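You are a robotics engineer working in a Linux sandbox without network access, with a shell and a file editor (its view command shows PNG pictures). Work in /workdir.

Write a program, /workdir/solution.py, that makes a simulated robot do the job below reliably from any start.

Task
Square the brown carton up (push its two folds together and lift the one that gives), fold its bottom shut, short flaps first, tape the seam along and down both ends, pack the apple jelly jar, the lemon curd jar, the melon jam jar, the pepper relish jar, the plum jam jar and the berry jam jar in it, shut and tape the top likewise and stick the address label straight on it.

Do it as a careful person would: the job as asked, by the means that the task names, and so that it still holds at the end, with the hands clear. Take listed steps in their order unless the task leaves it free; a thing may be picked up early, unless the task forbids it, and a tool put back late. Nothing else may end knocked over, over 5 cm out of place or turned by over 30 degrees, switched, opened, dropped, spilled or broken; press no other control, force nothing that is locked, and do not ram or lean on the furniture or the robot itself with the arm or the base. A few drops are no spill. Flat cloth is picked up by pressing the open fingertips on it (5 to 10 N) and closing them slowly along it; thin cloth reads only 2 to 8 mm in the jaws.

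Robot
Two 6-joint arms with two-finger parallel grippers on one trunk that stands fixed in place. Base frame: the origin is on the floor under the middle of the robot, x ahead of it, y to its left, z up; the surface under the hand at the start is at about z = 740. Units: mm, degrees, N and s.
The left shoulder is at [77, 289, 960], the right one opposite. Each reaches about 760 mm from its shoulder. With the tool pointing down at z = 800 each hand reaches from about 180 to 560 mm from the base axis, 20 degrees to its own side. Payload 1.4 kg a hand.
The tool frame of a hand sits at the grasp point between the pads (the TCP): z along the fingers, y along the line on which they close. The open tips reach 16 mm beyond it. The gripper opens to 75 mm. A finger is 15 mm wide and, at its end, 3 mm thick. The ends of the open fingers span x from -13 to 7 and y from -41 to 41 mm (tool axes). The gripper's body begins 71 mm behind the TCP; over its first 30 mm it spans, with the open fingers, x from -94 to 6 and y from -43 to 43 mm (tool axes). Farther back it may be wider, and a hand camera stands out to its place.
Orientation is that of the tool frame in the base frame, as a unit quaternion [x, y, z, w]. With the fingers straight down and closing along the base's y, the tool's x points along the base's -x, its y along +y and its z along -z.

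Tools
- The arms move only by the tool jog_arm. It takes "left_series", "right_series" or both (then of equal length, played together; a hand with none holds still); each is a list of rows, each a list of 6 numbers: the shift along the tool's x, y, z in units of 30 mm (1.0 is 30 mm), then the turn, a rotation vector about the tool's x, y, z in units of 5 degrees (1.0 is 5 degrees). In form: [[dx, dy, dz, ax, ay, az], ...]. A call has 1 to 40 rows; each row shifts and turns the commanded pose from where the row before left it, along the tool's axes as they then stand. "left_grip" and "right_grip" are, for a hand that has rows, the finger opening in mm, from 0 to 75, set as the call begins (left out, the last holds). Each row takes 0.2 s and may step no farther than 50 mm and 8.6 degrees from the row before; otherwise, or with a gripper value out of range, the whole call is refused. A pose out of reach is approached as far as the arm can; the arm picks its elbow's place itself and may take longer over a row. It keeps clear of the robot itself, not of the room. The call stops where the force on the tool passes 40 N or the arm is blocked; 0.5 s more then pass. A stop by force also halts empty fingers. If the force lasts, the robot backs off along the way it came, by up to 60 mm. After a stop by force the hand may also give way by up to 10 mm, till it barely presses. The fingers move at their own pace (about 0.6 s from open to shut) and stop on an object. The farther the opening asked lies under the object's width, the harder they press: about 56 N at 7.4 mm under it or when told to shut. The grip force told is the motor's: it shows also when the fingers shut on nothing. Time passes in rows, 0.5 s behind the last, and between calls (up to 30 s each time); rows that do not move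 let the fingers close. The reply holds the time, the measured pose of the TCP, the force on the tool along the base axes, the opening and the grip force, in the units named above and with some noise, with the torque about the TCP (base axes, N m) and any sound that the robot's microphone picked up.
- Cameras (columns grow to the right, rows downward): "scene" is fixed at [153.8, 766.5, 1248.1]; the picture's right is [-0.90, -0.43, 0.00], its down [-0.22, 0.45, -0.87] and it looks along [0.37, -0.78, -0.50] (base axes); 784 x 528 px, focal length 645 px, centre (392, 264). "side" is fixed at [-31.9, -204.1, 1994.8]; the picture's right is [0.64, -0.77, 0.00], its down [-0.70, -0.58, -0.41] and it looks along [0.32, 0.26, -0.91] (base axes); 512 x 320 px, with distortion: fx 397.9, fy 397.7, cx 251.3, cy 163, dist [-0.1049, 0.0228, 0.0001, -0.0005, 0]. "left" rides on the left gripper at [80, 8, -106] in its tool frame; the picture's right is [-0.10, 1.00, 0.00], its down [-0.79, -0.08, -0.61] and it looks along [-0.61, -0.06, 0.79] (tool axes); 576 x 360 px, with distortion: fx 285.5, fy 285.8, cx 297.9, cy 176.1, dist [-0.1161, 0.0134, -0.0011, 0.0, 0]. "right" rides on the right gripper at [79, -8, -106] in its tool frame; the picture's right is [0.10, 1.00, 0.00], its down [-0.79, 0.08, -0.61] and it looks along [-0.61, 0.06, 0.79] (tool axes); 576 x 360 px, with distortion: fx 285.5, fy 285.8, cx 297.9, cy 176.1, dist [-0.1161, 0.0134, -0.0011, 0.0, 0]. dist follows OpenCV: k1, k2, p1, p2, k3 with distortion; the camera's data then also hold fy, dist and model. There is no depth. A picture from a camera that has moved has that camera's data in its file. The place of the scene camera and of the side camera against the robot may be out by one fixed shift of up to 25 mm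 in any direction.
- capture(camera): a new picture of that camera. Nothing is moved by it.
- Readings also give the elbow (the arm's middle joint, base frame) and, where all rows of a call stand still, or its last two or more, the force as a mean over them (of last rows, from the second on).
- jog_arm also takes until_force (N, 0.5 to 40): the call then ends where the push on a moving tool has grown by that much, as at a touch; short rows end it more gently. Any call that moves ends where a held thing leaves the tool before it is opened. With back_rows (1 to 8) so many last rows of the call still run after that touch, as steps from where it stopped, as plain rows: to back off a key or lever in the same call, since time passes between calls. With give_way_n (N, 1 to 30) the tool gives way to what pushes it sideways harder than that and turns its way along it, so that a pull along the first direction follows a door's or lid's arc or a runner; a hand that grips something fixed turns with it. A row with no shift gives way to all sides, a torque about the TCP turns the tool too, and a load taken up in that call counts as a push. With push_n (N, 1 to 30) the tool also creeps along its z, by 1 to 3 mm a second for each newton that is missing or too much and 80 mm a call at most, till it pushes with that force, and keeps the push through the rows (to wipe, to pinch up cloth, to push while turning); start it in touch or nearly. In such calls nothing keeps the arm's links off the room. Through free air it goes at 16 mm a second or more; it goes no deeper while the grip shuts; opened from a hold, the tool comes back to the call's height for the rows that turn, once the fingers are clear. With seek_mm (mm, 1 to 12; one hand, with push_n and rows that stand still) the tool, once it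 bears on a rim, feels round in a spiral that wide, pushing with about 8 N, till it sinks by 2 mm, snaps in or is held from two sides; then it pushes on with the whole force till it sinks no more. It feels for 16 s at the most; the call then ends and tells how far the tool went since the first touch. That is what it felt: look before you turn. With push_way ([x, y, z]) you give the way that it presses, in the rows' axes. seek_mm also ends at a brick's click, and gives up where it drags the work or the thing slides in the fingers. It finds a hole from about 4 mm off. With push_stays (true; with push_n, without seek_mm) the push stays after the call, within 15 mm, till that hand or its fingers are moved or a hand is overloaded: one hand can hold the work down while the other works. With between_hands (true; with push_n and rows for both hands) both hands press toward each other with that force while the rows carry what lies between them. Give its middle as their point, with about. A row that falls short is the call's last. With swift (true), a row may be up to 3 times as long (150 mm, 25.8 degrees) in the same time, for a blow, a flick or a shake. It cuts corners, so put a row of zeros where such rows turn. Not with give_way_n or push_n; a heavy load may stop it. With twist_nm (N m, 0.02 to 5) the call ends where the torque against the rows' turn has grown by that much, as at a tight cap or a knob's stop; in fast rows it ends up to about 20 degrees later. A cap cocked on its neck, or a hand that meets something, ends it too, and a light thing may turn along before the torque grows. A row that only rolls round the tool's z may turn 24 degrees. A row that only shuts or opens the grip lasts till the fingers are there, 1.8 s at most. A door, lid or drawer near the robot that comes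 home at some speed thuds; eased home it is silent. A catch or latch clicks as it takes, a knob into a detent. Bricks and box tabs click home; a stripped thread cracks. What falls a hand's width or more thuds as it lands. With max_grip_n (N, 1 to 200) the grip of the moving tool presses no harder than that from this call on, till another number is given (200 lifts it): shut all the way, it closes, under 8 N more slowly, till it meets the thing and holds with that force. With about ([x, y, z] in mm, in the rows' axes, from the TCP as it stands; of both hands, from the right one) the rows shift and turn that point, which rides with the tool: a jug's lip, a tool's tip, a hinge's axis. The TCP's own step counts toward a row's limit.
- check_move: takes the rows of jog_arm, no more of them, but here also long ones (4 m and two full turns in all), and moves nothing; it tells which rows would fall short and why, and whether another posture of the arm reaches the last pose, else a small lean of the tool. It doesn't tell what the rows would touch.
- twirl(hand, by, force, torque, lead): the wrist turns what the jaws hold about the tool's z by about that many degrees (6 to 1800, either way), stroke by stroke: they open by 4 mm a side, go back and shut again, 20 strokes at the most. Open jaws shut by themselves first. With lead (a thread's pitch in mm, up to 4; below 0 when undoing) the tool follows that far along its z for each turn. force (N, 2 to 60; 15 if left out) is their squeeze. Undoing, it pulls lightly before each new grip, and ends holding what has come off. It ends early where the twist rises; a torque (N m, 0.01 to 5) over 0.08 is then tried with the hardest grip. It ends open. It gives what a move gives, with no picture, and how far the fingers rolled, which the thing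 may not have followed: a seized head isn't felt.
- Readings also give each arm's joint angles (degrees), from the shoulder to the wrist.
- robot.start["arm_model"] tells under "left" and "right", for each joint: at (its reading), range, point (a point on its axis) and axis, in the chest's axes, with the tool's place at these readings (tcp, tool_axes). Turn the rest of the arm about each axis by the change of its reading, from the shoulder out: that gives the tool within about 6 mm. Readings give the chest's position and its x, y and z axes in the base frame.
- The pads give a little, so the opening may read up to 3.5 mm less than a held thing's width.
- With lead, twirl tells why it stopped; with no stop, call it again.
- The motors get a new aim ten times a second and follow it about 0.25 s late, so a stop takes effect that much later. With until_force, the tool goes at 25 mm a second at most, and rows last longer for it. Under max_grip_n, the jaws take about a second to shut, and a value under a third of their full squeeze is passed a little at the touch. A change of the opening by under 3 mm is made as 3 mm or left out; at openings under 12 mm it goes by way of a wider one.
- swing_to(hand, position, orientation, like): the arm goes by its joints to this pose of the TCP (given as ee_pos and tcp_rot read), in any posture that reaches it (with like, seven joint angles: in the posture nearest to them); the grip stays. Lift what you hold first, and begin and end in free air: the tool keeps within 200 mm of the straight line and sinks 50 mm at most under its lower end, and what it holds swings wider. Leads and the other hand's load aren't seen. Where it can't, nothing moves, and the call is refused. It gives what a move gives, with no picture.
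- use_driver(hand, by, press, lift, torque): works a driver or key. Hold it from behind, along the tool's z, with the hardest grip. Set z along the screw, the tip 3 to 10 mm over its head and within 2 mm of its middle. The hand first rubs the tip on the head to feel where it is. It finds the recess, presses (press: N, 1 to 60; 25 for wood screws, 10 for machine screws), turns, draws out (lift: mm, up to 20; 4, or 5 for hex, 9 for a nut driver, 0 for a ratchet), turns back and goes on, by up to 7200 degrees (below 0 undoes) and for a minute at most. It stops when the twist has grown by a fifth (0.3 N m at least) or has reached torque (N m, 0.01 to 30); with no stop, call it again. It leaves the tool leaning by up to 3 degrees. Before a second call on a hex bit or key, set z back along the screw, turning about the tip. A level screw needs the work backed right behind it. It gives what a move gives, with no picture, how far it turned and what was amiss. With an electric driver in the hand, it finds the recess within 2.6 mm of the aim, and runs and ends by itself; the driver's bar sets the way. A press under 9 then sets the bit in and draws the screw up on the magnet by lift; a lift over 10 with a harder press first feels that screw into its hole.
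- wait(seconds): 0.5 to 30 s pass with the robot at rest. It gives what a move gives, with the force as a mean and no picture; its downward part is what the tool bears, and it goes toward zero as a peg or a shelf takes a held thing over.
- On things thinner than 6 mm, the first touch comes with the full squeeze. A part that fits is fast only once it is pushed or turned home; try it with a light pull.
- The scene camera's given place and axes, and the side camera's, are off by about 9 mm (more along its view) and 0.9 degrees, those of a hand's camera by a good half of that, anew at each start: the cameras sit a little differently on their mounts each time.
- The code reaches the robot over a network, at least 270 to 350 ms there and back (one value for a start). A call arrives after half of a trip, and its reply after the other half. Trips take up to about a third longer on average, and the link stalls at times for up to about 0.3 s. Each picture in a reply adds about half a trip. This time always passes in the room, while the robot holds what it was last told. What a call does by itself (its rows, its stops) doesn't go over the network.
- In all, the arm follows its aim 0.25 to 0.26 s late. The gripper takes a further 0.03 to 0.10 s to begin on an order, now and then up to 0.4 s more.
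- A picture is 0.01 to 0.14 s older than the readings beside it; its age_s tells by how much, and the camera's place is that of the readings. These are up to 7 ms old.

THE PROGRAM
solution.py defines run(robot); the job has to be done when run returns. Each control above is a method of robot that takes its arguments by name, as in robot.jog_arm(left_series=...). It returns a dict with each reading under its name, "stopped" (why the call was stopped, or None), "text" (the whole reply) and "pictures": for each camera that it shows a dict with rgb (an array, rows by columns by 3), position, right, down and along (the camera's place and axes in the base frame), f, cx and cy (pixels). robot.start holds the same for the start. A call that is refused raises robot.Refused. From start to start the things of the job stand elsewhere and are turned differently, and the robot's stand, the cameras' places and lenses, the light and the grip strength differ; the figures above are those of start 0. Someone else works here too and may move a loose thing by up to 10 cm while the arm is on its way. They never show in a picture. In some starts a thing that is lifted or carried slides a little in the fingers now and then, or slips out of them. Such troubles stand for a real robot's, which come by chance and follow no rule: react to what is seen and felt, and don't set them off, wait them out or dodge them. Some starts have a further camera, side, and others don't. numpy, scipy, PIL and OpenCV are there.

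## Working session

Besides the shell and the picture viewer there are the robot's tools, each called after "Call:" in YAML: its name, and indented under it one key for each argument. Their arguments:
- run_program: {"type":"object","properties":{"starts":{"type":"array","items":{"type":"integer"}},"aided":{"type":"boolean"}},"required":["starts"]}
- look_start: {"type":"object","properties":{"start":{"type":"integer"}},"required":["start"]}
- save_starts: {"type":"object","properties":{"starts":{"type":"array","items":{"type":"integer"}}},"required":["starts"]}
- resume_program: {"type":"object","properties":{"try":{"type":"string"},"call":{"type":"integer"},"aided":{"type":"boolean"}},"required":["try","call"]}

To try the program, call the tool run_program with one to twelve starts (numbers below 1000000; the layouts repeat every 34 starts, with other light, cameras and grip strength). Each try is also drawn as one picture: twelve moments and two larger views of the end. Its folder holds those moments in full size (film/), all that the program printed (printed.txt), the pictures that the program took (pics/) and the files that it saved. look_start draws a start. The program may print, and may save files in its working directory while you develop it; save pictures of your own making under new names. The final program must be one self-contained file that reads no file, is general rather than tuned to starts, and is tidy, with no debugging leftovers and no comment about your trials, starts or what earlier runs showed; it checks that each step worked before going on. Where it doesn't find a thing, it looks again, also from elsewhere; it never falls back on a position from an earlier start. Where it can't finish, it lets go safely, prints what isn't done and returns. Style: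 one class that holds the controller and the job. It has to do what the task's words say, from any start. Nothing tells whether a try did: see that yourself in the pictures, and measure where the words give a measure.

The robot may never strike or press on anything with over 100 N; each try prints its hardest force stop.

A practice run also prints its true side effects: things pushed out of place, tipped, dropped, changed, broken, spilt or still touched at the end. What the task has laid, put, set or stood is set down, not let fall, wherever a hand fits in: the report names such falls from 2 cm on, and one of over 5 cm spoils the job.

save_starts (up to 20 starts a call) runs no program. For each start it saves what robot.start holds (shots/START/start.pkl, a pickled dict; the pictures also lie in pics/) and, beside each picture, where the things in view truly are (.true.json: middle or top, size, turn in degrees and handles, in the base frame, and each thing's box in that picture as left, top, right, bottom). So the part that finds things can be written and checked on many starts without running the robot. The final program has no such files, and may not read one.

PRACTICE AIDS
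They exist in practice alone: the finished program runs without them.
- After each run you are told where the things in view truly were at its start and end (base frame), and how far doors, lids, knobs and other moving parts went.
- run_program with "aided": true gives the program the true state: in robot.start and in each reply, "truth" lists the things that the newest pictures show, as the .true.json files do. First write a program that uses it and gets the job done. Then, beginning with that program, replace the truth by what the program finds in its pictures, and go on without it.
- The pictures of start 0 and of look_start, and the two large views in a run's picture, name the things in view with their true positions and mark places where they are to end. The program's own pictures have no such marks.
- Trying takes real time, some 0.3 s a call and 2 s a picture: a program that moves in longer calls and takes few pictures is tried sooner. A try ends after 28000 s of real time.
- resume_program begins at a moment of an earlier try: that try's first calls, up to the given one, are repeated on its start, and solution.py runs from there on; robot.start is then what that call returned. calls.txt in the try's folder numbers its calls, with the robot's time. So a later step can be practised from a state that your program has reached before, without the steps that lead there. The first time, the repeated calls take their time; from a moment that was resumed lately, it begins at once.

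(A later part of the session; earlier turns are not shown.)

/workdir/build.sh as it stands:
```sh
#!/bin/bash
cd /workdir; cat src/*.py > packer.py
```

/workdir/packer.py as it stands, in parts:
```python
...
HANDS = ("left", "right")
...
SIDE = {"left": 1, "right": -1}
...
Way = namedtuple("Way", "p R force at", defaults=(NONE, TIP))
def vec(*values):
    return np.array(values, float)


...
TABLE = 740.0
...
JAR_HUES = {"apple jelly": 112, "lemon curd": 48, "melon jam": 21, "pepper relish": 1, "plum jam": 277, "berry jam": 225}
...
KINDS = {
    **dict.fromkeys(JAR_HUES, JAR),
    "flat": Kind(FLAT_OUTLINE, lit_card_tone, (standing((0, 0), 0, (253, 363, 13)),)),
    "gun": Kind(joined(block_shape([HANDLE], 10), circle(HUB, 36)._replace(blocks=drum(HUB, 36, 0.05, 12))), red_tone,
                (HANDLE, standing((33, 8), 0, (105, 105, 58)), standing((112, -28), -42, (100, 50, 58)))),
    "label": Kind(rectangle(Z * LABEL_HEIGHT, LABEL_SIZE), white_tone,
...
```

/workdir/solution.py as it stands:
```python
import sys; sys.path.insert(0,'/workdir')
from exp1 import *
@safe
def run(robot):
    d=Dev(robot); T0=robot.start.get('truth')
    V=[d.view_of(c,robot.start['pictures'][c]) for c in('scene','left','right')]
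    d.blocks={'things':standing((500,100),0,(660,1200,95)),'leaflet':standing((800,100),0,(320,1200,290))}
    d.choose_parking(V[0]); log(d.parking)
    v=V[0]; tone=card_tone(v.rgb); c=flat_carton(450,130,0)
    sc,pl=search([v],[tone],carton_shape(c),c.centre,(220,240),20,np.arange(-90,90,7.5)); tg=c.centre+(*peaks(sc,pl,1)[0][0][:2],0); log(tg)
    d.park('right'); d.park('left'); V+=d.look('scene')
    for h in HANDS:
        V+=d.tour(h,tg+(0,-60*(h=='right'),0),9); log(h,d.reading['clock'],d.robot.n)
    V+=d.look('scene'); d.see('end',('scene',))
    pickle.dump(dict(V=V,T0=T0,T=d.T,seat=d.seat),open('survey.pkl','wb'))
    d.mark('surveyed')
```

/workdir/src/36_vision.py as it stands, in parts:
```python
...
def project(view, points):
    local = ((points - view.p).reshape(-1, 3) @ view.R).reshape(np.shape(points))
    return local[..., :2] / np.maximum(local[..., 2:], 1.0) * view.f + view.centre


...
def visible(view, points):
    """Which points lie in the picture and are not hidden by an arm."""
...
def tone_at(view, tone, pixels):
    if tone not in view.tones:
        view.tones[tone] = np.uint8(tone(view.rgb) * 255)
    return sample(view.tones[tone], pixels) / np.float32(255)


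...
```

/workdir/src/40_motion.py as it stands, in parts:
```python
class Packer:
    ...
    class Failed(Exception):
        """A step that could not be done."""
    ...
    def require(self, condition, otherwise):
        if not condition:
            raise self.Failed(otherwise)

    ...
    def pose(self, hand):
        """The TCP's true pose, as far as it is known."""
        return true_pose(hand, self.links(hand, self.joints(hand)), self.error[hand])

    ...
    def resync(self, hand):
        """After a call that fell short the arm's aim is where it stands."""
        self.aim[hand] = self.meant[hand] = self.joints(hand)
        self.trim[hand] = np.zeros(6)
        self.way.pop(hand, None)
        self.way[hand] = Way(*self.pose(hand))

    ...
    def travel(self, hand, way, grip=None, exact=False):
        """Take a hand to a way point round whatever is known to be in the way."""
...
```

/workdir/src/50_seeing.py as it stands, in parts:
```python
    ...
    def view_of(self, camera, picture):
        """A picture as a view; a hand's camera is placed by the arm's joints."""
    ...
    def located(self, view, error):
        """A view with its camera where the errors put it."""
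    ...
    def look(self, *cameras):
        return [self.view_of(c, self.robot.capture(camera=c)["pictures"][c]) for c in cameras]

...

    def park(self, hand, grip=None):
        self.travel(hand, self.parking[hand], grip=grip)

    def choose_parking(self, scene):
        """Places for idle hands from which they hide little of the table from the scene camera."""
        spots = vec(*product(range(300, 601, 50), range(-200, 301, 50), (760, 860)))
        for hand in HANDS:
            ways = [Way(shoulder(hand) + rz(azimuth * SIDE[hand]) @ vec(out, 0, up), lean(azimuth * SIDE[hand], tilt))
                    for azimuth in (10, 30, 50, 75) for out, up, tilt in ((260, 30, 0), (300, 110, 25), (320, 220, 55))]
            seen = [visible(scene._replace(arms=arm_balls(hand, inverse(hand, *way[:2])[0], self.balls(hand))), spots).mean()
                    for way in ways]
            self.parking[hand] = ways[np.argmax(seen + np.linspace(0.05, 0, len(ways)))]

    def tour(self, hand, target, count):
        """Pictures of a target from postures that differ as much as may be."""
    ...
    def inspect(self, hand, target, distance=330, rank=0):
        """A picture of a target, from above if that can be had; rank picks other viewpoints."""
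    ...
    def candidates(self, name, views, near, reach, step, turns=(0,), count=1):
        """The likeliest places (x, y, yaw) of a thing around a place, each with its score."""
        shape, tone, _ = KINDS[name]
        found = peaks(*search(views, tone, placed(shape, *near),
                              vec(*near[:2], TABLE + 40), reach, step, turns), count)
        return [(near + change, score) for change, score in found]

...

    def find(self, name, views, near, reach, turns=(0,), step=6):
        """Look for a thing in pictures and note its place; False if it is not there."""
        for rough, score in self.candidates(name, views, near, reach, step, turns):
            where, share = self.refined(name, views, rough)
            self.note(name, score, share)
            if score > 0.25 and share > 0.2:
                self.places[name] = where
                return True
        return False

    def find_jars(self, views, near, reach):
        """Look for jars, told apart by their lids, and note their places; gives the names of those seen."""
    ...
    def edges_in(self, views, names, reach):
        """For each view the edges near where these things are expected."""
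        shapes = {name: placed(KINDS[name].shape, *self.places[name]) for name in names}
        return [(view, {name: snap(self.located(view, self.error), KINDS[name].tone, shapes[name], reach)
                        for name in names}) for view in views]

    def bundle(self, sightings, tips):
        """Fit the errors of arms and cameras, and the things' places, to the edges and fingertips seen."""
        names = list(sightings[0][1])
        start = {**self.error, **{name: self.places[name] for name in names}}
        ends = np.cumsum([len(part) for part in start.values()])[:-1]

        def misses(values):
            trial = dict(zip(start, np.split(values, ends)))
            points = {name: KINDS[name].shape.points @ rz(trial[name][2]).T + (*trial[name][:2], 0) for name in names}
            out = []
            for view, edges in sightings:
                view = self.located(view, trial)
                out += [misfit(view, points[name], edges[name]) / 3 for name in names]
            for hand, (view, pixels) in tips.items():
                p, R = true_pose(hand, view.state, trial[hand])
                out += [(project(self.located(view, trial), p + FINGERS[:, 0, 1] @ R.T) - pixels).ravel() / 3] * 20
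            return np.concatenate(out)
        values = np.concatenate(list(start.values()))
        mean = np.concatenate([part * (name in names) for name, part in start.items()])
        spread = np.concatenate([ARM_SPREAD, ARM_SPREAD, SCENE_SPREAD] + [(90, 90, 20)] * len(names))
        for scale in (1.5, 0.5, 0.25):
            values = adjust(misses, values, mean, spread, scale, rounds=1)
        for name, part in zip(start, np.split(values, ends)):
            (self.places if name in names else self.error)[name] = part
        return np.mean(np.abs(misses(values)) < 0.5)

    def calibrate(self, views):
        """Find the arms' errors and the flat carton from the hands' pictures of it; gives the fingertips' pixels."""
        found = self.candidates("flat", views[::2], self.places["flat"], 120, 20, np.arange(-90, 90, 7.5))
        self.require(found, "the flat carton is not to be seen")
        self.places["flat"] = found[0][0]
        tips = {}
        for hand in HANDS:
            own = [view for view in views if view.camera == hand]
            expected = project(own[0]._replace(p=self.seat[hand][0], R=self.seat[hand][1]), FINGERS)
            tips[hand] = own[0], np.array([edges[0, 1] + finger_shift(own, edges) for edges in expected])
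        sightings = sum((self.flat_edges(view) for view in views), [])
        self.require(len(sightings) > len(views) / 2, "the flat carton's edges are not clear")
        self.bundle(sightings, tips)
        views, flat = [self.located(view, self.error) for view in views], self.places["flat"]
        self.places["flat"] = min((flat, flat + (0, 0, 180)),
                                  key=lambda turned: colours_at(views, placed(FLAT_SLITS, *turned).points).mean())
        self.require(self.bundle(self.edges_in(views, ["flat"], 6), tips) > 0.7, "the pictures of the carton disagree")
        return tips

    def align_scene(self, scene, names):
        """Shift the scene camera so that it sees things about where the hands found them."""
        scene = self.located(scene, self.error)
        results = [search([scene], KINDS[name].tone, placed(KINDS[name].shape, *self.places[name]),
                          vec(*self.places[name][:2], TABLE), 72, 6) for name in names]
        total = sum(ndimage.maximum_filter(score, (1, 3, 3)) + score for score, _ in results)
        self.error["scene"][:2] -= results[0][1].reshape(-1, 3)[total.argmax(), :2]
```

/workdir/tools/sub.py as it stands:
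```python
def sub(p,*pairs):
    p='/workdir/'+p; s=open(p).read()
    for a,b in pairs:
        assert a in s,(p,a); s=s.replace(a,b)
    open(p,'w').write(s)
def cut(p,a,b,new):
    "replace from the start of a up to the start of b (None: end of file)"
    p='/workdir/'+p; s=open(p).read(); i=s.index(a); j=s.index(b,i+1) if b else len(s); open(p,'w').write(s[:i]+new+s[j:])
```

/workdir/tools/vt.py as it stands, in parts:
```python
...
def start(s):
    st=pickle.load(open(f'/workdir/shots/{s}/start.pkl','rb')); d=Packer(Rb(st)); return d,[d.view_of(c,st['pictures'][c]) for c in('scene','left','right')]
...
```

```bash
cd /workdir; python - <<'E'
import sys; sys.path.insert(0,'tools')
from sub import *
sub('src/50_seeing.py',("turns=(0,), step=6):","turns=(0,), step=6, least=0.3):"),("if score > 0.25 and share > 0.2:","if score > least and share > least / 1.5:"))
open('src/50_seeing.py','a').write('''
    def tours(self):
        """Both hands' pictures of the flat carton, taken while it lay still."""
        for _ in range(3):
            before = self.look("scene")[0]
            found = self.candidates("flat", [before], vec(450, 130, 0), (220, 240), 20, np.arange(-90, 90, 7.5))
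            self.require(found, "the flat carton is not to be seen")
            rough = found[0][0]
            views = [view for hand in HANDS for view in self.tour(hand, vec(rough[0], rough[1] + 30 * SIDE[hand] - 30, TABLE), 9)]
            after = self.look("scene")[0]
            spots = vec(*product(range(-240, 241, 4), range(-240, 241, 4), [TABLE + 10])) + (*rough[:2], 0)
            pixels = project(after, spots[visible(after, spots)])
            if np.mean(abs(tone_at(after, lit_card_tone, pixels) - tone_at(before, lit_card_tone, pixels)) > 0.6) < 0.012:
                return views, after, rough
        raise self.Failed("the carton does not lie still")

    def survey(self):
        """Calibrate arms and cameras and find everything on the table."""
        self.choose_parking(self.view_of("scene", self.robot.start["pictures"]["scene"]))
        self.park(*HANDS)
        views, scene, rough = self.tours()
        tips = self.calibrate(views, rough)
        views = [self.located(view, self.error) for view in views]
        turns = np.arange(-40, 41, 8)
        for rank in range(4):
            for hand, targets in (("right", ((340, -170), (600, -140))), ("left", ((640, 40), (490, 420)))):
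                views += sum((self.inspect(hand, vec(*target, TABLE + 40), rank=rank) for target in targets), [])
                self.park(hand)
            self.find("table edge", views, vec(270, 0, 0), (150, 0), least=0.1)
            self.find("leaflet", views, vec(770, 130, 0), (180, 200), turns[2:-2], 14)
            self.find("gun", views, vec(520, 430, 0), (220, 200), turns, 12)
            self.find("label", views, vec(640, -150, 0), (200, 180), turns, 8)
            self.find_jars(views, (500, -50), 340)
            missing = [name for name in KINDS if name not in self.places]
            if not missing:
                break
        self.require(not missing, "not found: " + ", ".join(missing))
        names = ["flat", "gun", "label", *JAR_HUES]
        self.align_scene(scene, names)
        for reach in (7, 3):
            self.bundle(self.edges_in(views + [scene], names, reach), tips)
        del self.places["clutter"]
        for hand in HANDS:
            self.resync(hand, keep_aim=True)
''')
sub('src/50_seeing.py',('''    def calibrate(self, views):''','''    def calibrate(self, views, rough):'''),('views[::2], self.places["flat"], 120','views[::2], rough, 120'),
('''    def park(self, hand, grip=None):
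        self.travel(hand, self.parking[hand], grip=grip)
''','''    def park(self, *hands):
        for hand in hands:
            self.travel(hand, self.parking[hand])
'''),
('''        for hand in HANDS:
            self.resync(hand, keep_aim=True)
''',''),
('''            (self.places if name in names else self.error)[name] = part
''','''            (self.places if name in names else self.error)[name] = part
        self.way = {hand: Way(*self.pose(hand)) for hand in HANDS}
'''))
E
./build.sh; for r in 036 039 041 042 045 050; do echo "#### $r"; tail -n +3 runs/${r}_start0/solution.py; done
```

```text
#### 036
N0=43
@safe
def run(robot):
    d=fresh(robot); d.robot.n=N0+3; d.see('dragged')
    c=d.T['brown carton']['centre']; opencarton(d,c[0],c[1]+105)
    d.swing({R:place([330,-280,950],DOWN),L:place([330,380,950],DOWN)})
    d.see('lying',('scene','side')); o,F,th=tube(d.T); log(o,th); d.mark('lying'); h=R
    e,n,a=F.T; beta=30; droop=15
    P=o+150*(cos(th)*e+sin(th)*n)+75*e+a*(126-22)
    O=turn(-e*droop)@turn(Z*beta)@frame(-a,n*1.0)
    if O[:,0]@e<0: O=O@rz(180)
    at=vec(-3,0,8); log(P,margin(h,[place(P+a*50,O,at=at),place(P,O,at=at)]))
    d.swing({h:place(P+a*60+Z*70+e*40,O,at=at)},grip={h:40}); d.go(h,place(P+a*45,O,at=at),exact=True); d.go(h,place(P,O,at=at),step=8); d.see('around',('scene','right'))
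    log(d.grip(h,0)); d.see('pinched'); d.holding=h
    P1=vec(460,20,740+251-22)
    for t in (.2,.4,.6,.8,1):
        d.go(h,place(P*(1-t)+P1*t+Z*(60*sin(180*t)+10*t),turn(-e*(90-droop)*t)@O,at=at),step=12); d.see(t)
    d.go(h,d.shifted(h,[0,0,-14]),step=5); d.see('down'); d.holding=None
    d.grip(h,30); d.go(h,d.shifted(h,-50*d.way[h].R[:,2])); d.see('standing',('scene','side')); log(*tube(d.T)); d.mark('standing')
#### 039
def force(d,h):
    "force at the tool point from the servo lag"
    q=d.joints(h); tau=(d.aim[h]-q-FRICTION*d.sense[h])/GIVE; at=d.way[h].at
    J=np.array([torques(h,q,f,at) for f in np.eye(3)]).T; W=GIVE/FRICTION
    return np.linalg.lstsq(J*W[:,None],tau*W,rcond=None)[0]
@safe
def run(robot):
    d=Dev(robot,'036_start0/standing'); o,F,th=tube(d.T); e,n,a=F.T; at=vec(-3,0,8)
    d.go(R,place([400,-60,1030],lean(35,30)),place([370,-200,1020],lean(30,35)))
    P=o+e*35+a*(126-22); O=turn(n*-15)@frame(-a,n)
    if O[:,0]@e>0: O=O@rz(180)
    d.swing({L:place(P+Z*55+[0,90,0],O,at=at)},grip={L:40}); d.go(L,place(P+Z*50,O,at=at),exact=True); d.go(L,place(P,O,at=at),step=10); log(d.grip(L,0)); d.see('pinch'); d.mark('pinch')
    o,F,th=tube(d.T); e,n,a=F.T
    B=o+210*e+a*47.5
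    def tip(th,phi,r=62,off=0,F=0):
        s=cos(th)*e+sin(th)*n; inn=-(sin(th)*e-cos(th)*n)
        u=a*cos(phi)+inn*sin(phi); w=inn*cos(phi)-a*sin(phi)
        return place(B+s*np.interp(phi,[30,80],[50,75])+u*r-w*(9+off),lean(np.interp(th,[45,90],[45,65]),np.interp(phi,[0,120],[45,25])),w*F,at=(-3,0,13))
    log(margin(R,[tip(t,0) for t in (46,60,90)]+[tip(90,p) for p in (45,90,120)]))
    d.swing({R:tip(th,0,off=30)},grip={R:0}); d.settle(R)
    for t,p,f in ((th,0,1),(60,3,2),(75,7,3),(86,12,4),(90,20,4),(90,30,4),(90,50,4),(90,70,4),(90,90,4)):
        d.go(R,tip(t,p,F=f),step=6); d.see((t,p)); log('      F',force(d,R))
    d.mark('flap1')
    d.go(R,*[tip(90,p) for p in (80,60,40,20)],step=6); d.see('back')
    d.go(R,*[tip(90,p,F=4) for p in (40,60,80,100,120,130)],step=8); d.see('130'); log('      F',force(d,R))
    d.go(R,*[tip(90,p) for p in (110,90,80,60,40,20)],step=6); d.see('back')
    log(*tube(d.T))
#### 041
@safe
def run(robot):
    d=Dev(robot,'039_start0/pinch'); at=vec(-3,0,8)
    d.go(R,place([330,-260,1020],lean(20,35)))
    d.go(L,d.shifted(L,[0,0,8]),d.shifted(L,[-15,-65,8]),d.shifted(L,[-15,-65,0]),step=8); d.see('moved'); d.mark('pinch')
    o,F,th=tube(d.T); e,n,a=F.T
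    B=o+210*e+a*47.5
    def tip(th,phi,r=62,off=0,F=0,G=0):
        s=cos(th)*e+sin(th)*n; inn=-(sin(th)*e-cos(th)*n)
        u=a*cos(phi)+inn*sin(phi); w=inn*cos(phi)-a*sin(phi)
        return place(B+s*80+u*r-w*(9+off),aimed(np.interp(th,[45,90],[45,70]),np.interp(phi,[0,90],[45,25]),-inn),w*F+inn*G,at=CORE)
    log(margin(R,[tip(t,0) for t in (46,60,90)]+[tip(90,p) for p in (45,90,120)]))
    d.swing({R:tip(th,0,off=30)},grip={R:0}); d.settle(R)
    for t,p,f,g in ((th,0,1,0),(60,3,2,0),(75,7,3,0),(86,10,3,0),(90,20,4,0),(90,30,4,0),(90,50,4,0.5),(90,70,4,1),(90,85,4,2),(90,100,4,2),(90,115,4,1),(90,130,4,0)):
        d.go(R,tip(t,p,F=f,G=g),step=6); d.see((t,p)); log('      F',force(d,R))
    d.go(R,*[tip(90,p) for p in (110,90,70,50,30)],step=6); d.see('back'); d.mark('flap1')
#### 042
@safe
def run(robot):
    d=Dev(robot,'041_start0/flap1'); at=vec(-3,0,8)
    d.go(R,d.shifted(R,[-10,-90,50]))
    d.grip(L,40); d.go(L,d.shifted(L,[0,15,50]),place([340,260,1030],lean(0,20))); d.see('free'); c,e,n,a=boxof(d)
    def tip(h,p,**k):
        out=-e*SIDE[h]
        return flapway(c,out,a,105,47.5,p,aimed(-SIDE[h]*70,np.interp(p,[0,90],[45,20]),out),**k)
    P=c-77*n+e*75+a*(126-22); O=turn(n*20)@frame(-a,n)
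    if O[:,0]@e<0: O=O@rz(180)
    log(margin(R,[place(P+Z*50,O,at=at),place(P,O,at=at)]))
    d.swing({R:place(P+Z*50+e*15,O,at=at)},grip={R:40}); d.settle(R); d.go(R,place(P,O,at=at),step=10); log(d.grip(R,0)); d.see('pinch'); d.mark('pinchR')
    c,e,n,a=boxof(d)
    d.swing({L:tip(L,0,off=35)},grip={L:0}); d.settle(L)
    for p in (0,15,30,50,70,90,105,118):
        d.go(L,tip(L,p,F=min(3,p/8)),step=6); d.see(p); log('      F',force(d,L))
    d.go(L,*[tip(L,p) for p in (110,90,70,50,30)],step=6); d.see('back'); d.mark('shorts')
    def long(h,out,p,**k):
        return flapway(c,out,a,77,51.5,p,aimed(-SIDE[h]*75,35,-e*SIDE[h]),side=-e*SIDE[h]*55,r=60,**k)
    log(margin(L,[long(L,n,p,off=15) for p in (0,45,90)]))
    w=long(L,n,0,off=20); d.go(L,d.shifted(L,[0,10,50]),Way(w.p+Z*45,w.R),w,exact=True)
    for p in (0,15,30,50,70,85,92):
        d.go(L,long(L,n,p,F=min(5,p/6),off=-3),step=6); d.see(p); log('      F',force(d,L))
    d.mark('back')
    d.grip(R,40); d.go(R,d.shifted(R,[0,-15,45])); d.see('R free')
    w=long(R,-n,0,off=20); d.go(R,Way(w.p+Z*45,w.R),w,exact=True,grip=0)
    for p in (0,15,30,50,70,85,92):
        d.go(R,long(R,-n,p,F=min(5,p/6),off=-3),step=6); d.see(p); log('      F',force(d,R))
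    d.mark('longs')
    d.move({L:[long(L,n,p) for p in (80,60,40)],R:[long(R,-n,p) for p in (80,60,40)]},step=5); d.move({h:[d.shifted(h,[-20,SIDE[h]*100,50])] for h in HANDS}); d.see('released'); d.mark('released')
#### 045
@safe
def run(robot):
    d=Dev(robot,'042_start0/shorts'); c,e,n,a=boxof(d)
    def tip(p,**k): return flapway(c,-e,a,106.5,47.5,p,aimed(-72,64,-e),r=30,side=n*15,**k)
    log(margin(L,[tip(p) for p in (60,95)]))
    d.go(L,tip(40,off=10),tip(60),tip(80,F=3),tip(90,F=5),step=6); d.see('L holds')
    d.grip(R,40); d.go(R,d.shifted(R,[0,-15,50])); d.see('R free'); c,e,n,a=boxof(d)
    O=turn(-e*-20)@frame(-a,-e); log(O)
    def both(h,y,F=0): return place(c+a*(49.5+h)-n*25+e*y,O,-a*F)
    log(margin(R,[both(80,7),both(0,0)]))
    d.swing({R:both(95,20)},grip={R:75}); d.go(R,both(45,7),exact=True); d.see('above',('scene','right'))
    d.go(R,both(24,6,1),both(13,3,2.5),both(3,1,4),step=5); d.see('both',('scene','right'))
    d.go(L,d.shifted(L,[0,10,15]),d.shifted(L,[0,90,60]),step=8); d.see('L free'); d.mark('both'); c,e,n,a=boxof(d)
    def long(h,out,p,y=55,**k):
        return flapway(c,out,a,77,51.5,p,aimed(-SIDE[h]*80,45,-e*SIDE[h]),side=-e*SIDE[h]*y,r=60,**k)
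    log(margin(L,[long(L,n,p,off=15) for p in (0,45,90)]))
    w=long(L,n,0,off=20); d.go(L,Way(w.p+[0,90,10],w.R),w,exact=True)
    for p in (0,15,30,50,65):
        d.go(L,long(L,n,p,F=min(4,p/6),off=-3),step=6); d.see(p); log('      F',force(d,L))
    d.go(R,both(20,0),both(95,30)); d.see('R up')
    d.go(L,long(L,n,80,F=4,off=-3),long(L,n,92,F=7,off=-3),step=6); d.see('back'); d.mark('back'); c,e,n,a=boxof(d)
    w=long(R,-n,0,off=20); d.go(R,Way(w.p+Z*50,w.R),w,exact=True,grip=0)
    for p in (0,15,30,50,70,85,92):
        d.go(R,long(R,-n,p,F=min(5,p/6),off=-3),step=6); d.see(p); log('      F',force(d,R))
    d.mark('longs')
    d.move({L:[long(L,n,p) for p in (80,60,40)],R:[long(R,-n,p) for p in (80,60,40)]},step=5); d.move({h:[d.shifted(h,[-20,SIDE[h]*100,50])] for h in HANDS}); d.see('released'); d.mark('released')
#### 050
@safe
def run(robot):
    d=Dev(robot,'045_start0/both'); c,e,n,a=boxof(d); at=vec(-3,0,8)
    O=turn(-e*-20)@frame(-a,-e)
    def both(h,y,F=0): return place(c+a*(49.5+h)-n*25+e*y,O,-a*F)
    def pf(p,back=0,dl=22):
        u=a*cos(p)-n*sin(p); z=e*cos(dl)-u*sin(dl)
        return place(c+n*77+a*51.5+u*50-e*90-z*back,frame(z,cross(z,-u)),at=at)
    d.go(L,d.shifted(L,[0,40,10]),pf(0,60),pf(0,40),exact=True,grip=30); d.go(L,pf(0),step=8); log(d.grip(L,0)); d.see('pinched')
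    d.go(L,*[pf(p) for p in range(10,61,10)],step=6); d.see(60)
    d.go(R,both(20,0),both(95,30),both(110,150)); d.see('R up')
    d.go(L,pf(50),pf(38)); d.grip(L,30); d.go(L,pf(38,45)); d.see('L free'); c,e,n,a=boxof(d)
    def long(h,out,p,y=0,**k):
        return flapway(c,out,a,77,51.5,p,aimed(-SIDE[h]*60,50,-e*SIDE[h]),side=-e*SIDE[h]*y,r=58,**k)
    w=long(L,n,33,off=20,y=15); d.go(L,Way(w.p+[0,100,20],w.R),w,exact=True,grip=0)
    for p in (33,45,60,75,90):
        w=long(L,n,p,y=15,F=4 if p>33 else 0,off=-1); d.go(L,w._replace(force=w.force-a*(2 if p<90 else 4)),step=6); d.see(p)
    d.mark('back'); c,e,n,a=boxof(d)
    w=long(R,-n,0,off=20); d.go(R,Way(w.p+[0,-100,50],w.R),w,exact=True,grip=0)
    for p in (0,15,30,50,70,85,92):
        d.go(R,long(R,-n,p,y=15,F=min(5,p/5),off=-1),step=6); d.see(p); log('      F',force(d,R))
    d.move({L:[long(L,n,p,y=15) for p in (80,60,40)],R:[long(R,-n,p,y=15) for p in (80,60,40)]},step=5); d.move({h:[d.shifted(h,[-20,SIDE[h]*100,50])] for h in HANDS}); d.see('released'); d.mark('released')
```

```bash
cd /workdir; for r in 054 055 056 057 059 063 064 069 070; do echo "#### $r"; tail -n +3 runs/${r}_start0/solution.py; done
```

```text
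#### 054
@safe
def run(robot):
    d=Dev(robot,'050_start0/back'); c,e,n,a=boxof(d)
    def long(h,out,p,y=0,t=50,az=60,**k):
        return flapway(c,out,a,77,51.5,p,aimed(-SIDE[h]*az,t,-e*SIDE[h]),side=-e*SIDE[h]*y,r=np.interp(p,[60,90],[64,55]),**k)
    hold=long(L,n,90,y=35,t=22,az=70,F=7,off=-1); log(margin(L,[hold]))
    d.go(L,hold,step=6); d.see('upright'); hold=d.way[L]
    w=long(R,-n,0,y=20,off=20); d.go(R,Way(w.p+[0,-100,50],w.R),w,exact=True,grip=0)
    log(force(d,L),hold.force); d.robot.spy=lambda kw,r:(d.spy(kw,r),r['stopped'] and log(r['stopped']))
    for p in (0,8,18,30,50,70,85,92):
        w=long(R,-n,p,y=20,t=np.interp(p,[30,90],[50,30]),F=min(6,p/3),off=-1); f=-a*9-n*(w.force@n)*.7
        d.move({R:[w],L:[hold._replace(force=f)]},step=6); d.see(p); log('      F',force(d,L),force(d,R))
    d.mark('flat')
#### 055
@safe
def run(robot):
    d=Dev(robot,'054_start0/flat'); c,e,n,a=boxof(d)
    def long(h,out,p,y=0,t=50,az=60,**k):
        return flapway(c,out,a,77,51.5,p,aimed(-SIDE[h]*az,t,-e*SIDE[h]),side=-e*SIDE[h]*y,r=np.interp(p,[60,90],[64,55]),**k)
    d.go(R,long(R,-n,65,y=25,t=38,F=4)); d.see('R65')
    d.go(L,long(L,n,70,y=40,t=22,az=70,F=2),long(L,n,45,y=50,t=22,az=70),step=6); d.go(L,d.shifted(L,[0,90,50]),place([330,400,1000],lean(0,15))); d.see('L free')
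    d.go(R,long(R,-n,80,y=25,t=30,F=5),long(R,-n,90,y=25,t=25,F=6),step=6); d.see('R90')
    d.go(R,long(R,-n,70,y=25,t=30,F=2),long(R,-n,45,y=25,t=30),step=6); d.go(R,d.shifted(R,[0,-20,50])); d.see('R free',('scene','side')); d.mark('half'); c,e,n,a=boxof(d)
    O=turn(n*-30)@frame(-a,n)
    if O[:,0]@e<0: O=O@rz(180)
    if O[:,2]@e>0: O=turn(n*60)@O
    def strad(h,F=0): return place(c+a*(53.5+h)+e*80,O,-a*F)
    log(O,margin(R,[strad(70),strad(0)]))
    d.go(R,strad(75),exact=True,grip=60); d.see('above',('scene','right'))
    for h,F in((45,1),(30,3),(15,6),(5,9),(0,11)): d.go(R,strad(h,F),step=5); d.see(h); log('      F',force(d,R))
    d.mark('straddle')
    c=np.array([404,452,769.]); G=rz(5); p=c+G@[-70,-17,-4]; O=G@DOWN; com=vec(-90,17,0)
    d.swing({L:Way(p+Z*110,O)},grip={L:75}); d.go(L,Way(p+Z*50,O),exact=True); d.go(L,Way(p,O),step=10); log(d.grip(L,0)); d.holding=L
    d.load[L]=(3.8,com); d.go(L,Way(p+Z*25,O),step=8); d.cap('left'); log(d.T['red tape gun'])
    roll=c+G@[33,8,0]; G=rz(-40); c=roll-G@[33,8,0]; p=c+G@[-70,-17,-4]; O=G@DOWN
    d.go(L,Way(p+Z*25,O)); d.load[L]=(0,com); d.go(L,Way(p,O),step=5); d.holding=None; d.grip(L,75); d.go(L,Way(p+Z*110,O)); d.cap('left'); t=d.T['red tape gun']; log(t)
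    c=np.array(t['centre']); G=rz(t['yaw']); T=ry(-15)@DOWN@rz(180); O=G@T; p=c+G@[-65,-17,-8]; log(margin(L,[Way(p,O),Way(p+Z*110,O)]))
    d.swing({L:Way(p+Z*110,O)}); d.go(L,Way(p+Z*50,O),exact=True); d.go(L,Way(p,O),step=10); log(d.grip(L,0)); d.holding=L; d.cap('left'); t=d.T['red tape gun']; log(t)
    P,Q=d.pose(L); c=np.array(t['centre']); G=rz(t['yaw']); d.gunR=Q.T@G; d.roller=Q.T@(c+G@[141.5,-50.5,0]-P); d.load[L]=(3.8,Q.T@(c+G@[20,0,0]-P))
    d.go(L,Way(p+Z*150,O),step=10); d.cap('left','scene'); log(d.T['red tape gun'],d.gunR,d.roller); d.mark('gun')
#### 056
@safe
def run(robot):
    d=Dev(robot,'055_start0/gun')
    d.go(R,d.shifted(R,[0,0,20]),d.shifted(R,[10,-70,45]),step=8)
    def gun(p,az,lam,F=NONE): return place(p,gunR(az,lam)@d.gunR.T,F,d.roller)
    w=gun([330,330,960],100,15); log(margin(L,[w]))
    d.swing({L:w}); d.see('hang',('scene','side','left')); c,e,n,a=boxof(d); log(d.T['red tape gun'],gun_true(d.T,gunR(100,15)))
    def long(h,out,p,y=0,t=50,az=60,**k):
        return flapway(c,out,a,77,51.5,p,aimed(-SIDE[h]*az,t,-e*SIDE[h]),side=-e*SIDE[h]*y,r=62,**k)
    w=long(R,-n,40,y=20,t=35,off=15); d.go(R,Way(w.p+[0,-110,20],w.R),w,exact=True,grip=0)
    for p,F in((50,2),(65,4),(80,7),(92,9)): d.go(R,long(R,-n,p,y=20,t=30,F=F),step=6); d.see(p); log('      F',force(d,R))
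    d.go(R,long(R,-n,70,y=20,t=30,F=2),long(R,-n,45,y=20,t=35),step=6); d.go(R,d.shifted(R,[0,-20,20])); d.see('R free',('scene','side')); c,e,n,a=boxof(d)
    O=frame(-a*cos(45)-e*sin(45),n)
    if O[:,0]@e<0: O=O@rz(180)
    def strad(h,F=0): return place(c+a*(53.5+h)+e*85,O,-a*F)
    log(O,margin(R,[strad(62),strad(0)]))
    d.go(R,strad(62),exact=True,grip=75); d.see('above',('scene','right'))
    for h,F in((40,1),(28,4),(15,7),(5,9),(0,11)): d.go(R,strad(h,F),step=5); d.see(h); log('      F',force(d,R))
    d.mark('straddle')
#### 057
@safe
def run(robot):
    d=Dev(robot,'056_start0/straddle'); c,e,n,a=boxof(d); az=atan(-e[1],-e[0])
    def at(s,h,lam,F=NONE): return gunway(d,L,c-e*s+a*h,az,lam,F)
    def see(t,cams=('scene',)): d.see(t,cams); gunlog(d,L,c,e,n,a)
    log([margin(L,[at(s,66,20)]) for s in(-100,20,100)])
    d.go(L,at(150,110,20),at(25,90,20),exact=True); see('above',('scene','side','left'))
    d.go(L,at(25,66,20,-a*6),step=5); see('down',('scene','left'))
    for s in (45,70,95):
        d.go(L,at(s,66,20,-a*6-e*1),step=5); see(s,('scene','left'))
    d.mark('end')
    d.go(L,at(112,62,35,-a*4+e*2),at(119,50,50,e*4),step=4); see('edge')
    for h in (30,10,-10): d.go(L,at(119,h,60,e*4),step=5); see(h)
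    d.go(L,at(150,-10,60),step=5); see('off',('scene','side','left'))
    d.go(L,at(200,40,40),step=5); see('away',('scene','side','left'))
#### 059
@safe
def run(robot):
    d=Dev(robot,'057_start0/end'); c,e,n,a=boxof(d); az=atan(-e[1],-e[0])
    def at(s,h,lam,F=NONE): return gunway(d,L,c-e*s+a*h,az,lam,F)
    def see(t,cams=('scene',)): d.see(t,cams); gunlog(d,L,c,e,n,a)
    d.go(L,at(150,45,25),at(150,25,50),step=6,exact=True); gunfix(d,L); see('out')
    d.go(L,at(135,32,50),step=4,exact=True); gunfix(d,L); see('near'); d.mark('near')
    for s in (124,120,116,112): d.go(L,at(s,32,50),step=3); see(s)
    d.go(L,at(112,15,50),step=3); see('down')
    d.go(L,at(135,15,50),step=3); see('off'); 
    for f in (1,2,3.5):
        d.go(L,at(120,35,50),at(120,35,50,e*f),step=4); see(('F',f)); d.go(L,at(120,10,50,e*f),step=4); see(('F',f)); d.go(L,at(135,10,50),step=4); see('off')
    d.mark('low')
    for lam in (35,20,5,-10): d.go(L,at(135,10,lam),step=4); see(('lam',lam))
    for s in (160,185,210,240): d.go(L,at(s,10,10),step=4); see(('s',s))
#### 063
@safe
def run(robot):
    d=Dev(robot,'059_start0/low'); c,e,n,a=boxof(d); az=atan(-e[1],-e[0])
    def at(s,h,lam,F=NONE,y=0): return gunway(d,L,c-e*s+a*h+n*y,az,lam,F)
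    def see(t,cams=('scene',)): d.see(t,cams); gunlog(d,L,c,e,n,a)
    d.go(L,at(230,30,30),at(260,110,15),step=10); see('snap',('scene','side'))
    d.go(R,d.shifted(R,[0,0,0]),d.shifted(R,[0,-10,60]),step=8)
    O=lean(az-102,73,-100)
    def hold(h,F=NONE): return place(c-e*5-n*57+a*(54+h),O,F)
    log(margin(R,[hold(60),hold(0)])); d.swing({R:hold(70)},grip={R:0}); d.go(R,hold(25),exact=True); d.go(R,hold(0,-a*2),step=5); w=lean_on(d,R,hold(0,-a*3),2); w=lean_on(d,R,w._replace(force=-a*9)); see('hold',('scene','side')); log(force(d,R),d.point(R)-c,w.p+w.R@w.at-c)
    hold=w
    d.go(L,at(150,110,15,y=15),at(0,100,15,y=15),at(-150,100,10)); d.go(L,at(-145,10,10),exact=True); gunfix(d,L); d.go(L,at(-135,8,10),exact=True); see('near',('scene','side')); d.mark('near')
    def both(w,**k): d.move({L:[w],R:[hold._replace(force=-a*9-e*(w.force@e)*.5)]},**k)
    both(at(-121,8,10,-e*1.5),step=3); see('touch')
    both(at(-121,8,10,-e*4.5),step=3); see('press')
    both(at(-121,25,10,-e*4.5),step=3); see('up')
    both(at(-121,42,10,-e*4.5),step=3); see('up')
    both(at(-123,42,10),step=3); d.go(L,at(-128,74,14),at(-100,74,18),step=5); see('over',('scene','side'))
    d.go(L,at(-97,65,18,-a*2),at(-97,65,18,-a*5),step=3); see('top')
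    for s in (-50,0,50,88): d.go(L,at(s,65,18,-a*5),step=6); see(s)
    d.go(L,at(92,67,18),at(105,75,25),at(130,70,40),at(132,38,50),step=5); see('round')
    both(at(121,36,50,e*1.5),step=3); both(at(121,36,50,e*4.5),step=3); see('press'); both(at(121,8,50,e*4.5),step=3); see('down'); both(at(123,8,50),step=3)
    d.go(L,at(230,30,30),at(260,110,15),step=10); see('snap',('scene','side'))
    d.go(R,d.shifted(R,[0,0,0]),d.shifted(R,[0,0,60]),step=8); d.swing({R:place([330,-250,1000],lean(20,35))}); see('free',('scene','side','right')); d.mark('taped')
#### 064
@safe
def run(robot):
    d=Dev(robot,'063_start0/taped')
    G=rz(-41); T=ry(-15)@DOWN@rz(180); p=vec(398,463,769)+G@[-65,-17,-8]; O=G@T
    d.swing({L:Way(p+Z*130,O)}); d.go(L,Way(p+Z*20,O),exact=True); d.load[L]=(0,NONE); d.go(L,Way(p,O),step=4); d.holding=None; d.grip(L,75); d.go(L,Way(p+Z*130,O)); d.see('gun down',('scene','left')); log(d.T['red tape gun'])
    d.swing({L:place([350,330,960],lean(-40,35))}); d.mark('nogun')
    for k in (0,1):
        d.see('look',('scene','side')); c,e,n,a=boxof(d); e=unit(e*[1,1,0]); log(c,e,a)
        P=c-a*(0,20)[k]
        log([margin(h,[sq(h,P,e,58)]) for h in HANDS])
        d.move({h:[Way(w.p+Z*40,w.R),w] for h in HANDS for w in [sq(h,P,e,58,off=30)]},grip={L:40,R:40}); d.settle(L,R)
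        d.move({h:[sq(h,P,e,58,off=3),sq(h,P,e,58,F=4.5)] for h in HANDS},step=4); d.see('squeeze'); log([(d.point(h)-P,force(d,h)) for h in HANDS])
        Q=vec(410,40,(819,814)[k]); top=(902,872)[k]
        def at(t,z,F=4.5):
            az=atan(e[1],e[0])*(1-t)-90*t; M=P*(1-t)+Q*t; M[2]=z
            return {h:[sq(h,M,rz(az)[:,0],58-90*t,F=F)] for h in HANDS}
        for t,z in ((0,P[2]+20),(.2,top),(.45,top+5),(.7,top-10),(1,Q[2]+15),(1,Q[2]-4)):
            d.move(at(t,z),step=8,swing=3); d.see((t,z)); log([force(d,h) for h in HANDS])
        d.move(at(1,Q[2]-2,0),step=4); d.move({h:[sq(h,Q,-Y,-32,off=30),sq(h,Q+Z*50,-Y,0,off=50)] for h in HANDS},step=8); d.see('free'); d.mark(f'flip{k}')
#### 069
@safe
def run(robot):
    d=Dev(robot,'065_start0/flip0')
    for k,(b0,b1,half) in enumerate(((62,-28,(126.5,53.5,77)),(62,-28,None))):
        d.see('look',('scene','side')); c,e,n,a=boxof(d); e=unit(e*[1,1,0]); log(c,e,a)
        P=c-n*15 if k==0 else c-a*22
        pts=np.array([c+n*i*77+a*j for i in(-1,1) for j in(53.5,-126.5)])-P; m=cross(Z,e); pts=np.column_stack([pts@m,pts[:,2]])
        d.move({h:[sq(h,P+Z*20,e,b0/2,off=35),sq(h,P,e,b0,off=20)] for h in HANDS},grip={L:50,R:50}); d.settle(L,R)
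        d.move({h:[sq(h,P,e,b0,off=5),sq(h,P,e,b0,F=8,off=1)] for h in HANDS},step=4); d.see('squeeze'); log([(d.point(h)-P,force(d,h)) for h in HANDS])
        Q=vec(440,0,0)
        def at(t,up,F=8,off=1):
            az=atan(e[1],e[0])*(1-t)-90*t; M=P*(1-t)+Q*t; M[2]=740+up-(pts[:,1]*cos(90*t)-pts[:,0]*sin(90*t)).min()
            return {h:[sq(h,M,rz(az)[:,0],b0+(b1-b0)*t,F=F,off=off)] for h in HANDS}
        def seq(*l): return {h:sum((x[h] for x in l),[]) for h in HANDS}
        d.move(at(0,12),step=6); d.see('up')
        for t0 in (0,.5):
            d.move(seq(*[at(t,12) for t in np.arange(.1,.55,.1)+t0]),step=8,swing=3); d.see(t0+.5); log([(d.point(h),force(d,h)) for h in HANDS])
        d.move(at(1,-3),step=4); d.see('down')
        d.move(seq(at(1,-2,0,4),at(1,0,0,20),at(1,30,0,40)),step=8); d.see('free'); d.mark(f'flip{k+1}')
#### 070
@safe
def run(robot):
    d=Dev(robot,'069_start0/flip1')
    for k,(b0,b1) in ((1,(58,-32)),):
        d.see('look',('scene','side')); c,e,n,a=boxof(d); e=unit(e*[1,1,0]); log(c,e,a)
        P=c-n*15 if k==0 else c-a*22
        pts=np.array([c+n*i*77+a*j for i in(-1,1) for j in(53.5,-126.5)])-P; m=cross(Z,e); pts=np.column_stack([pts@m,pts[:,2]])
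        d.move({h:[sq(h,P+Z*20,e,b0/2,off=35),sq(h,P,e,b0,off=20)] for h in HANDS},grip={L:50,R:50}); d.settle(L,R)
        d.move({h:[sq(h,P,e,b0,off=5),sq(h,P,e,b0,F=8,off=1)] for h in HANDS},step=4); d.see('squeeze'); log([(d.point(h)-P,force(d,h)) for h in HANDS])
        Q=vec(400,50,0)
        def at(t,up,F=8,off=1):
            s=min(1,2*t); az=atan(e[1],e[0])*(1-s)-90*s; M=P*(1-s)+Q*s; M[2]=740+up-(pts[:,1]*cos(90*t)-pts[:,0]*sin(90*t)).min()
            return {h:[sq(h,M,rz(az)[:,0],b0+(b1-b0)*t,F=F,off=off)] for h in HANDS}
        def seq(*l): return {h:sum((x[h] for x in l),[]) for h in HANDS}
        d.move(at(0,12),step=6); d.see('up')
        for t0 in (0,.5):
            d.move(seq(*[at(t,12) for t in np.arange(.1,.55,.1)+t0]),step=8,swing=3); d.see(t0+.5); log([(d.point(h),force(d,h)) for h in HANDS])
        d.move(at(1,-3),step=4); d.see('down')
        d.move(seq(at(1,-2,0,4),at(1,0,0,20),at(1,60,0,40)),step=8); d.see('free')
        d.move({h:[place([380,50+SIDE[h]*260,960],tl(h,10))] for h in HANDS}); d.see('up',('scene','side')); d.mark(f'flip{k+1}')
```

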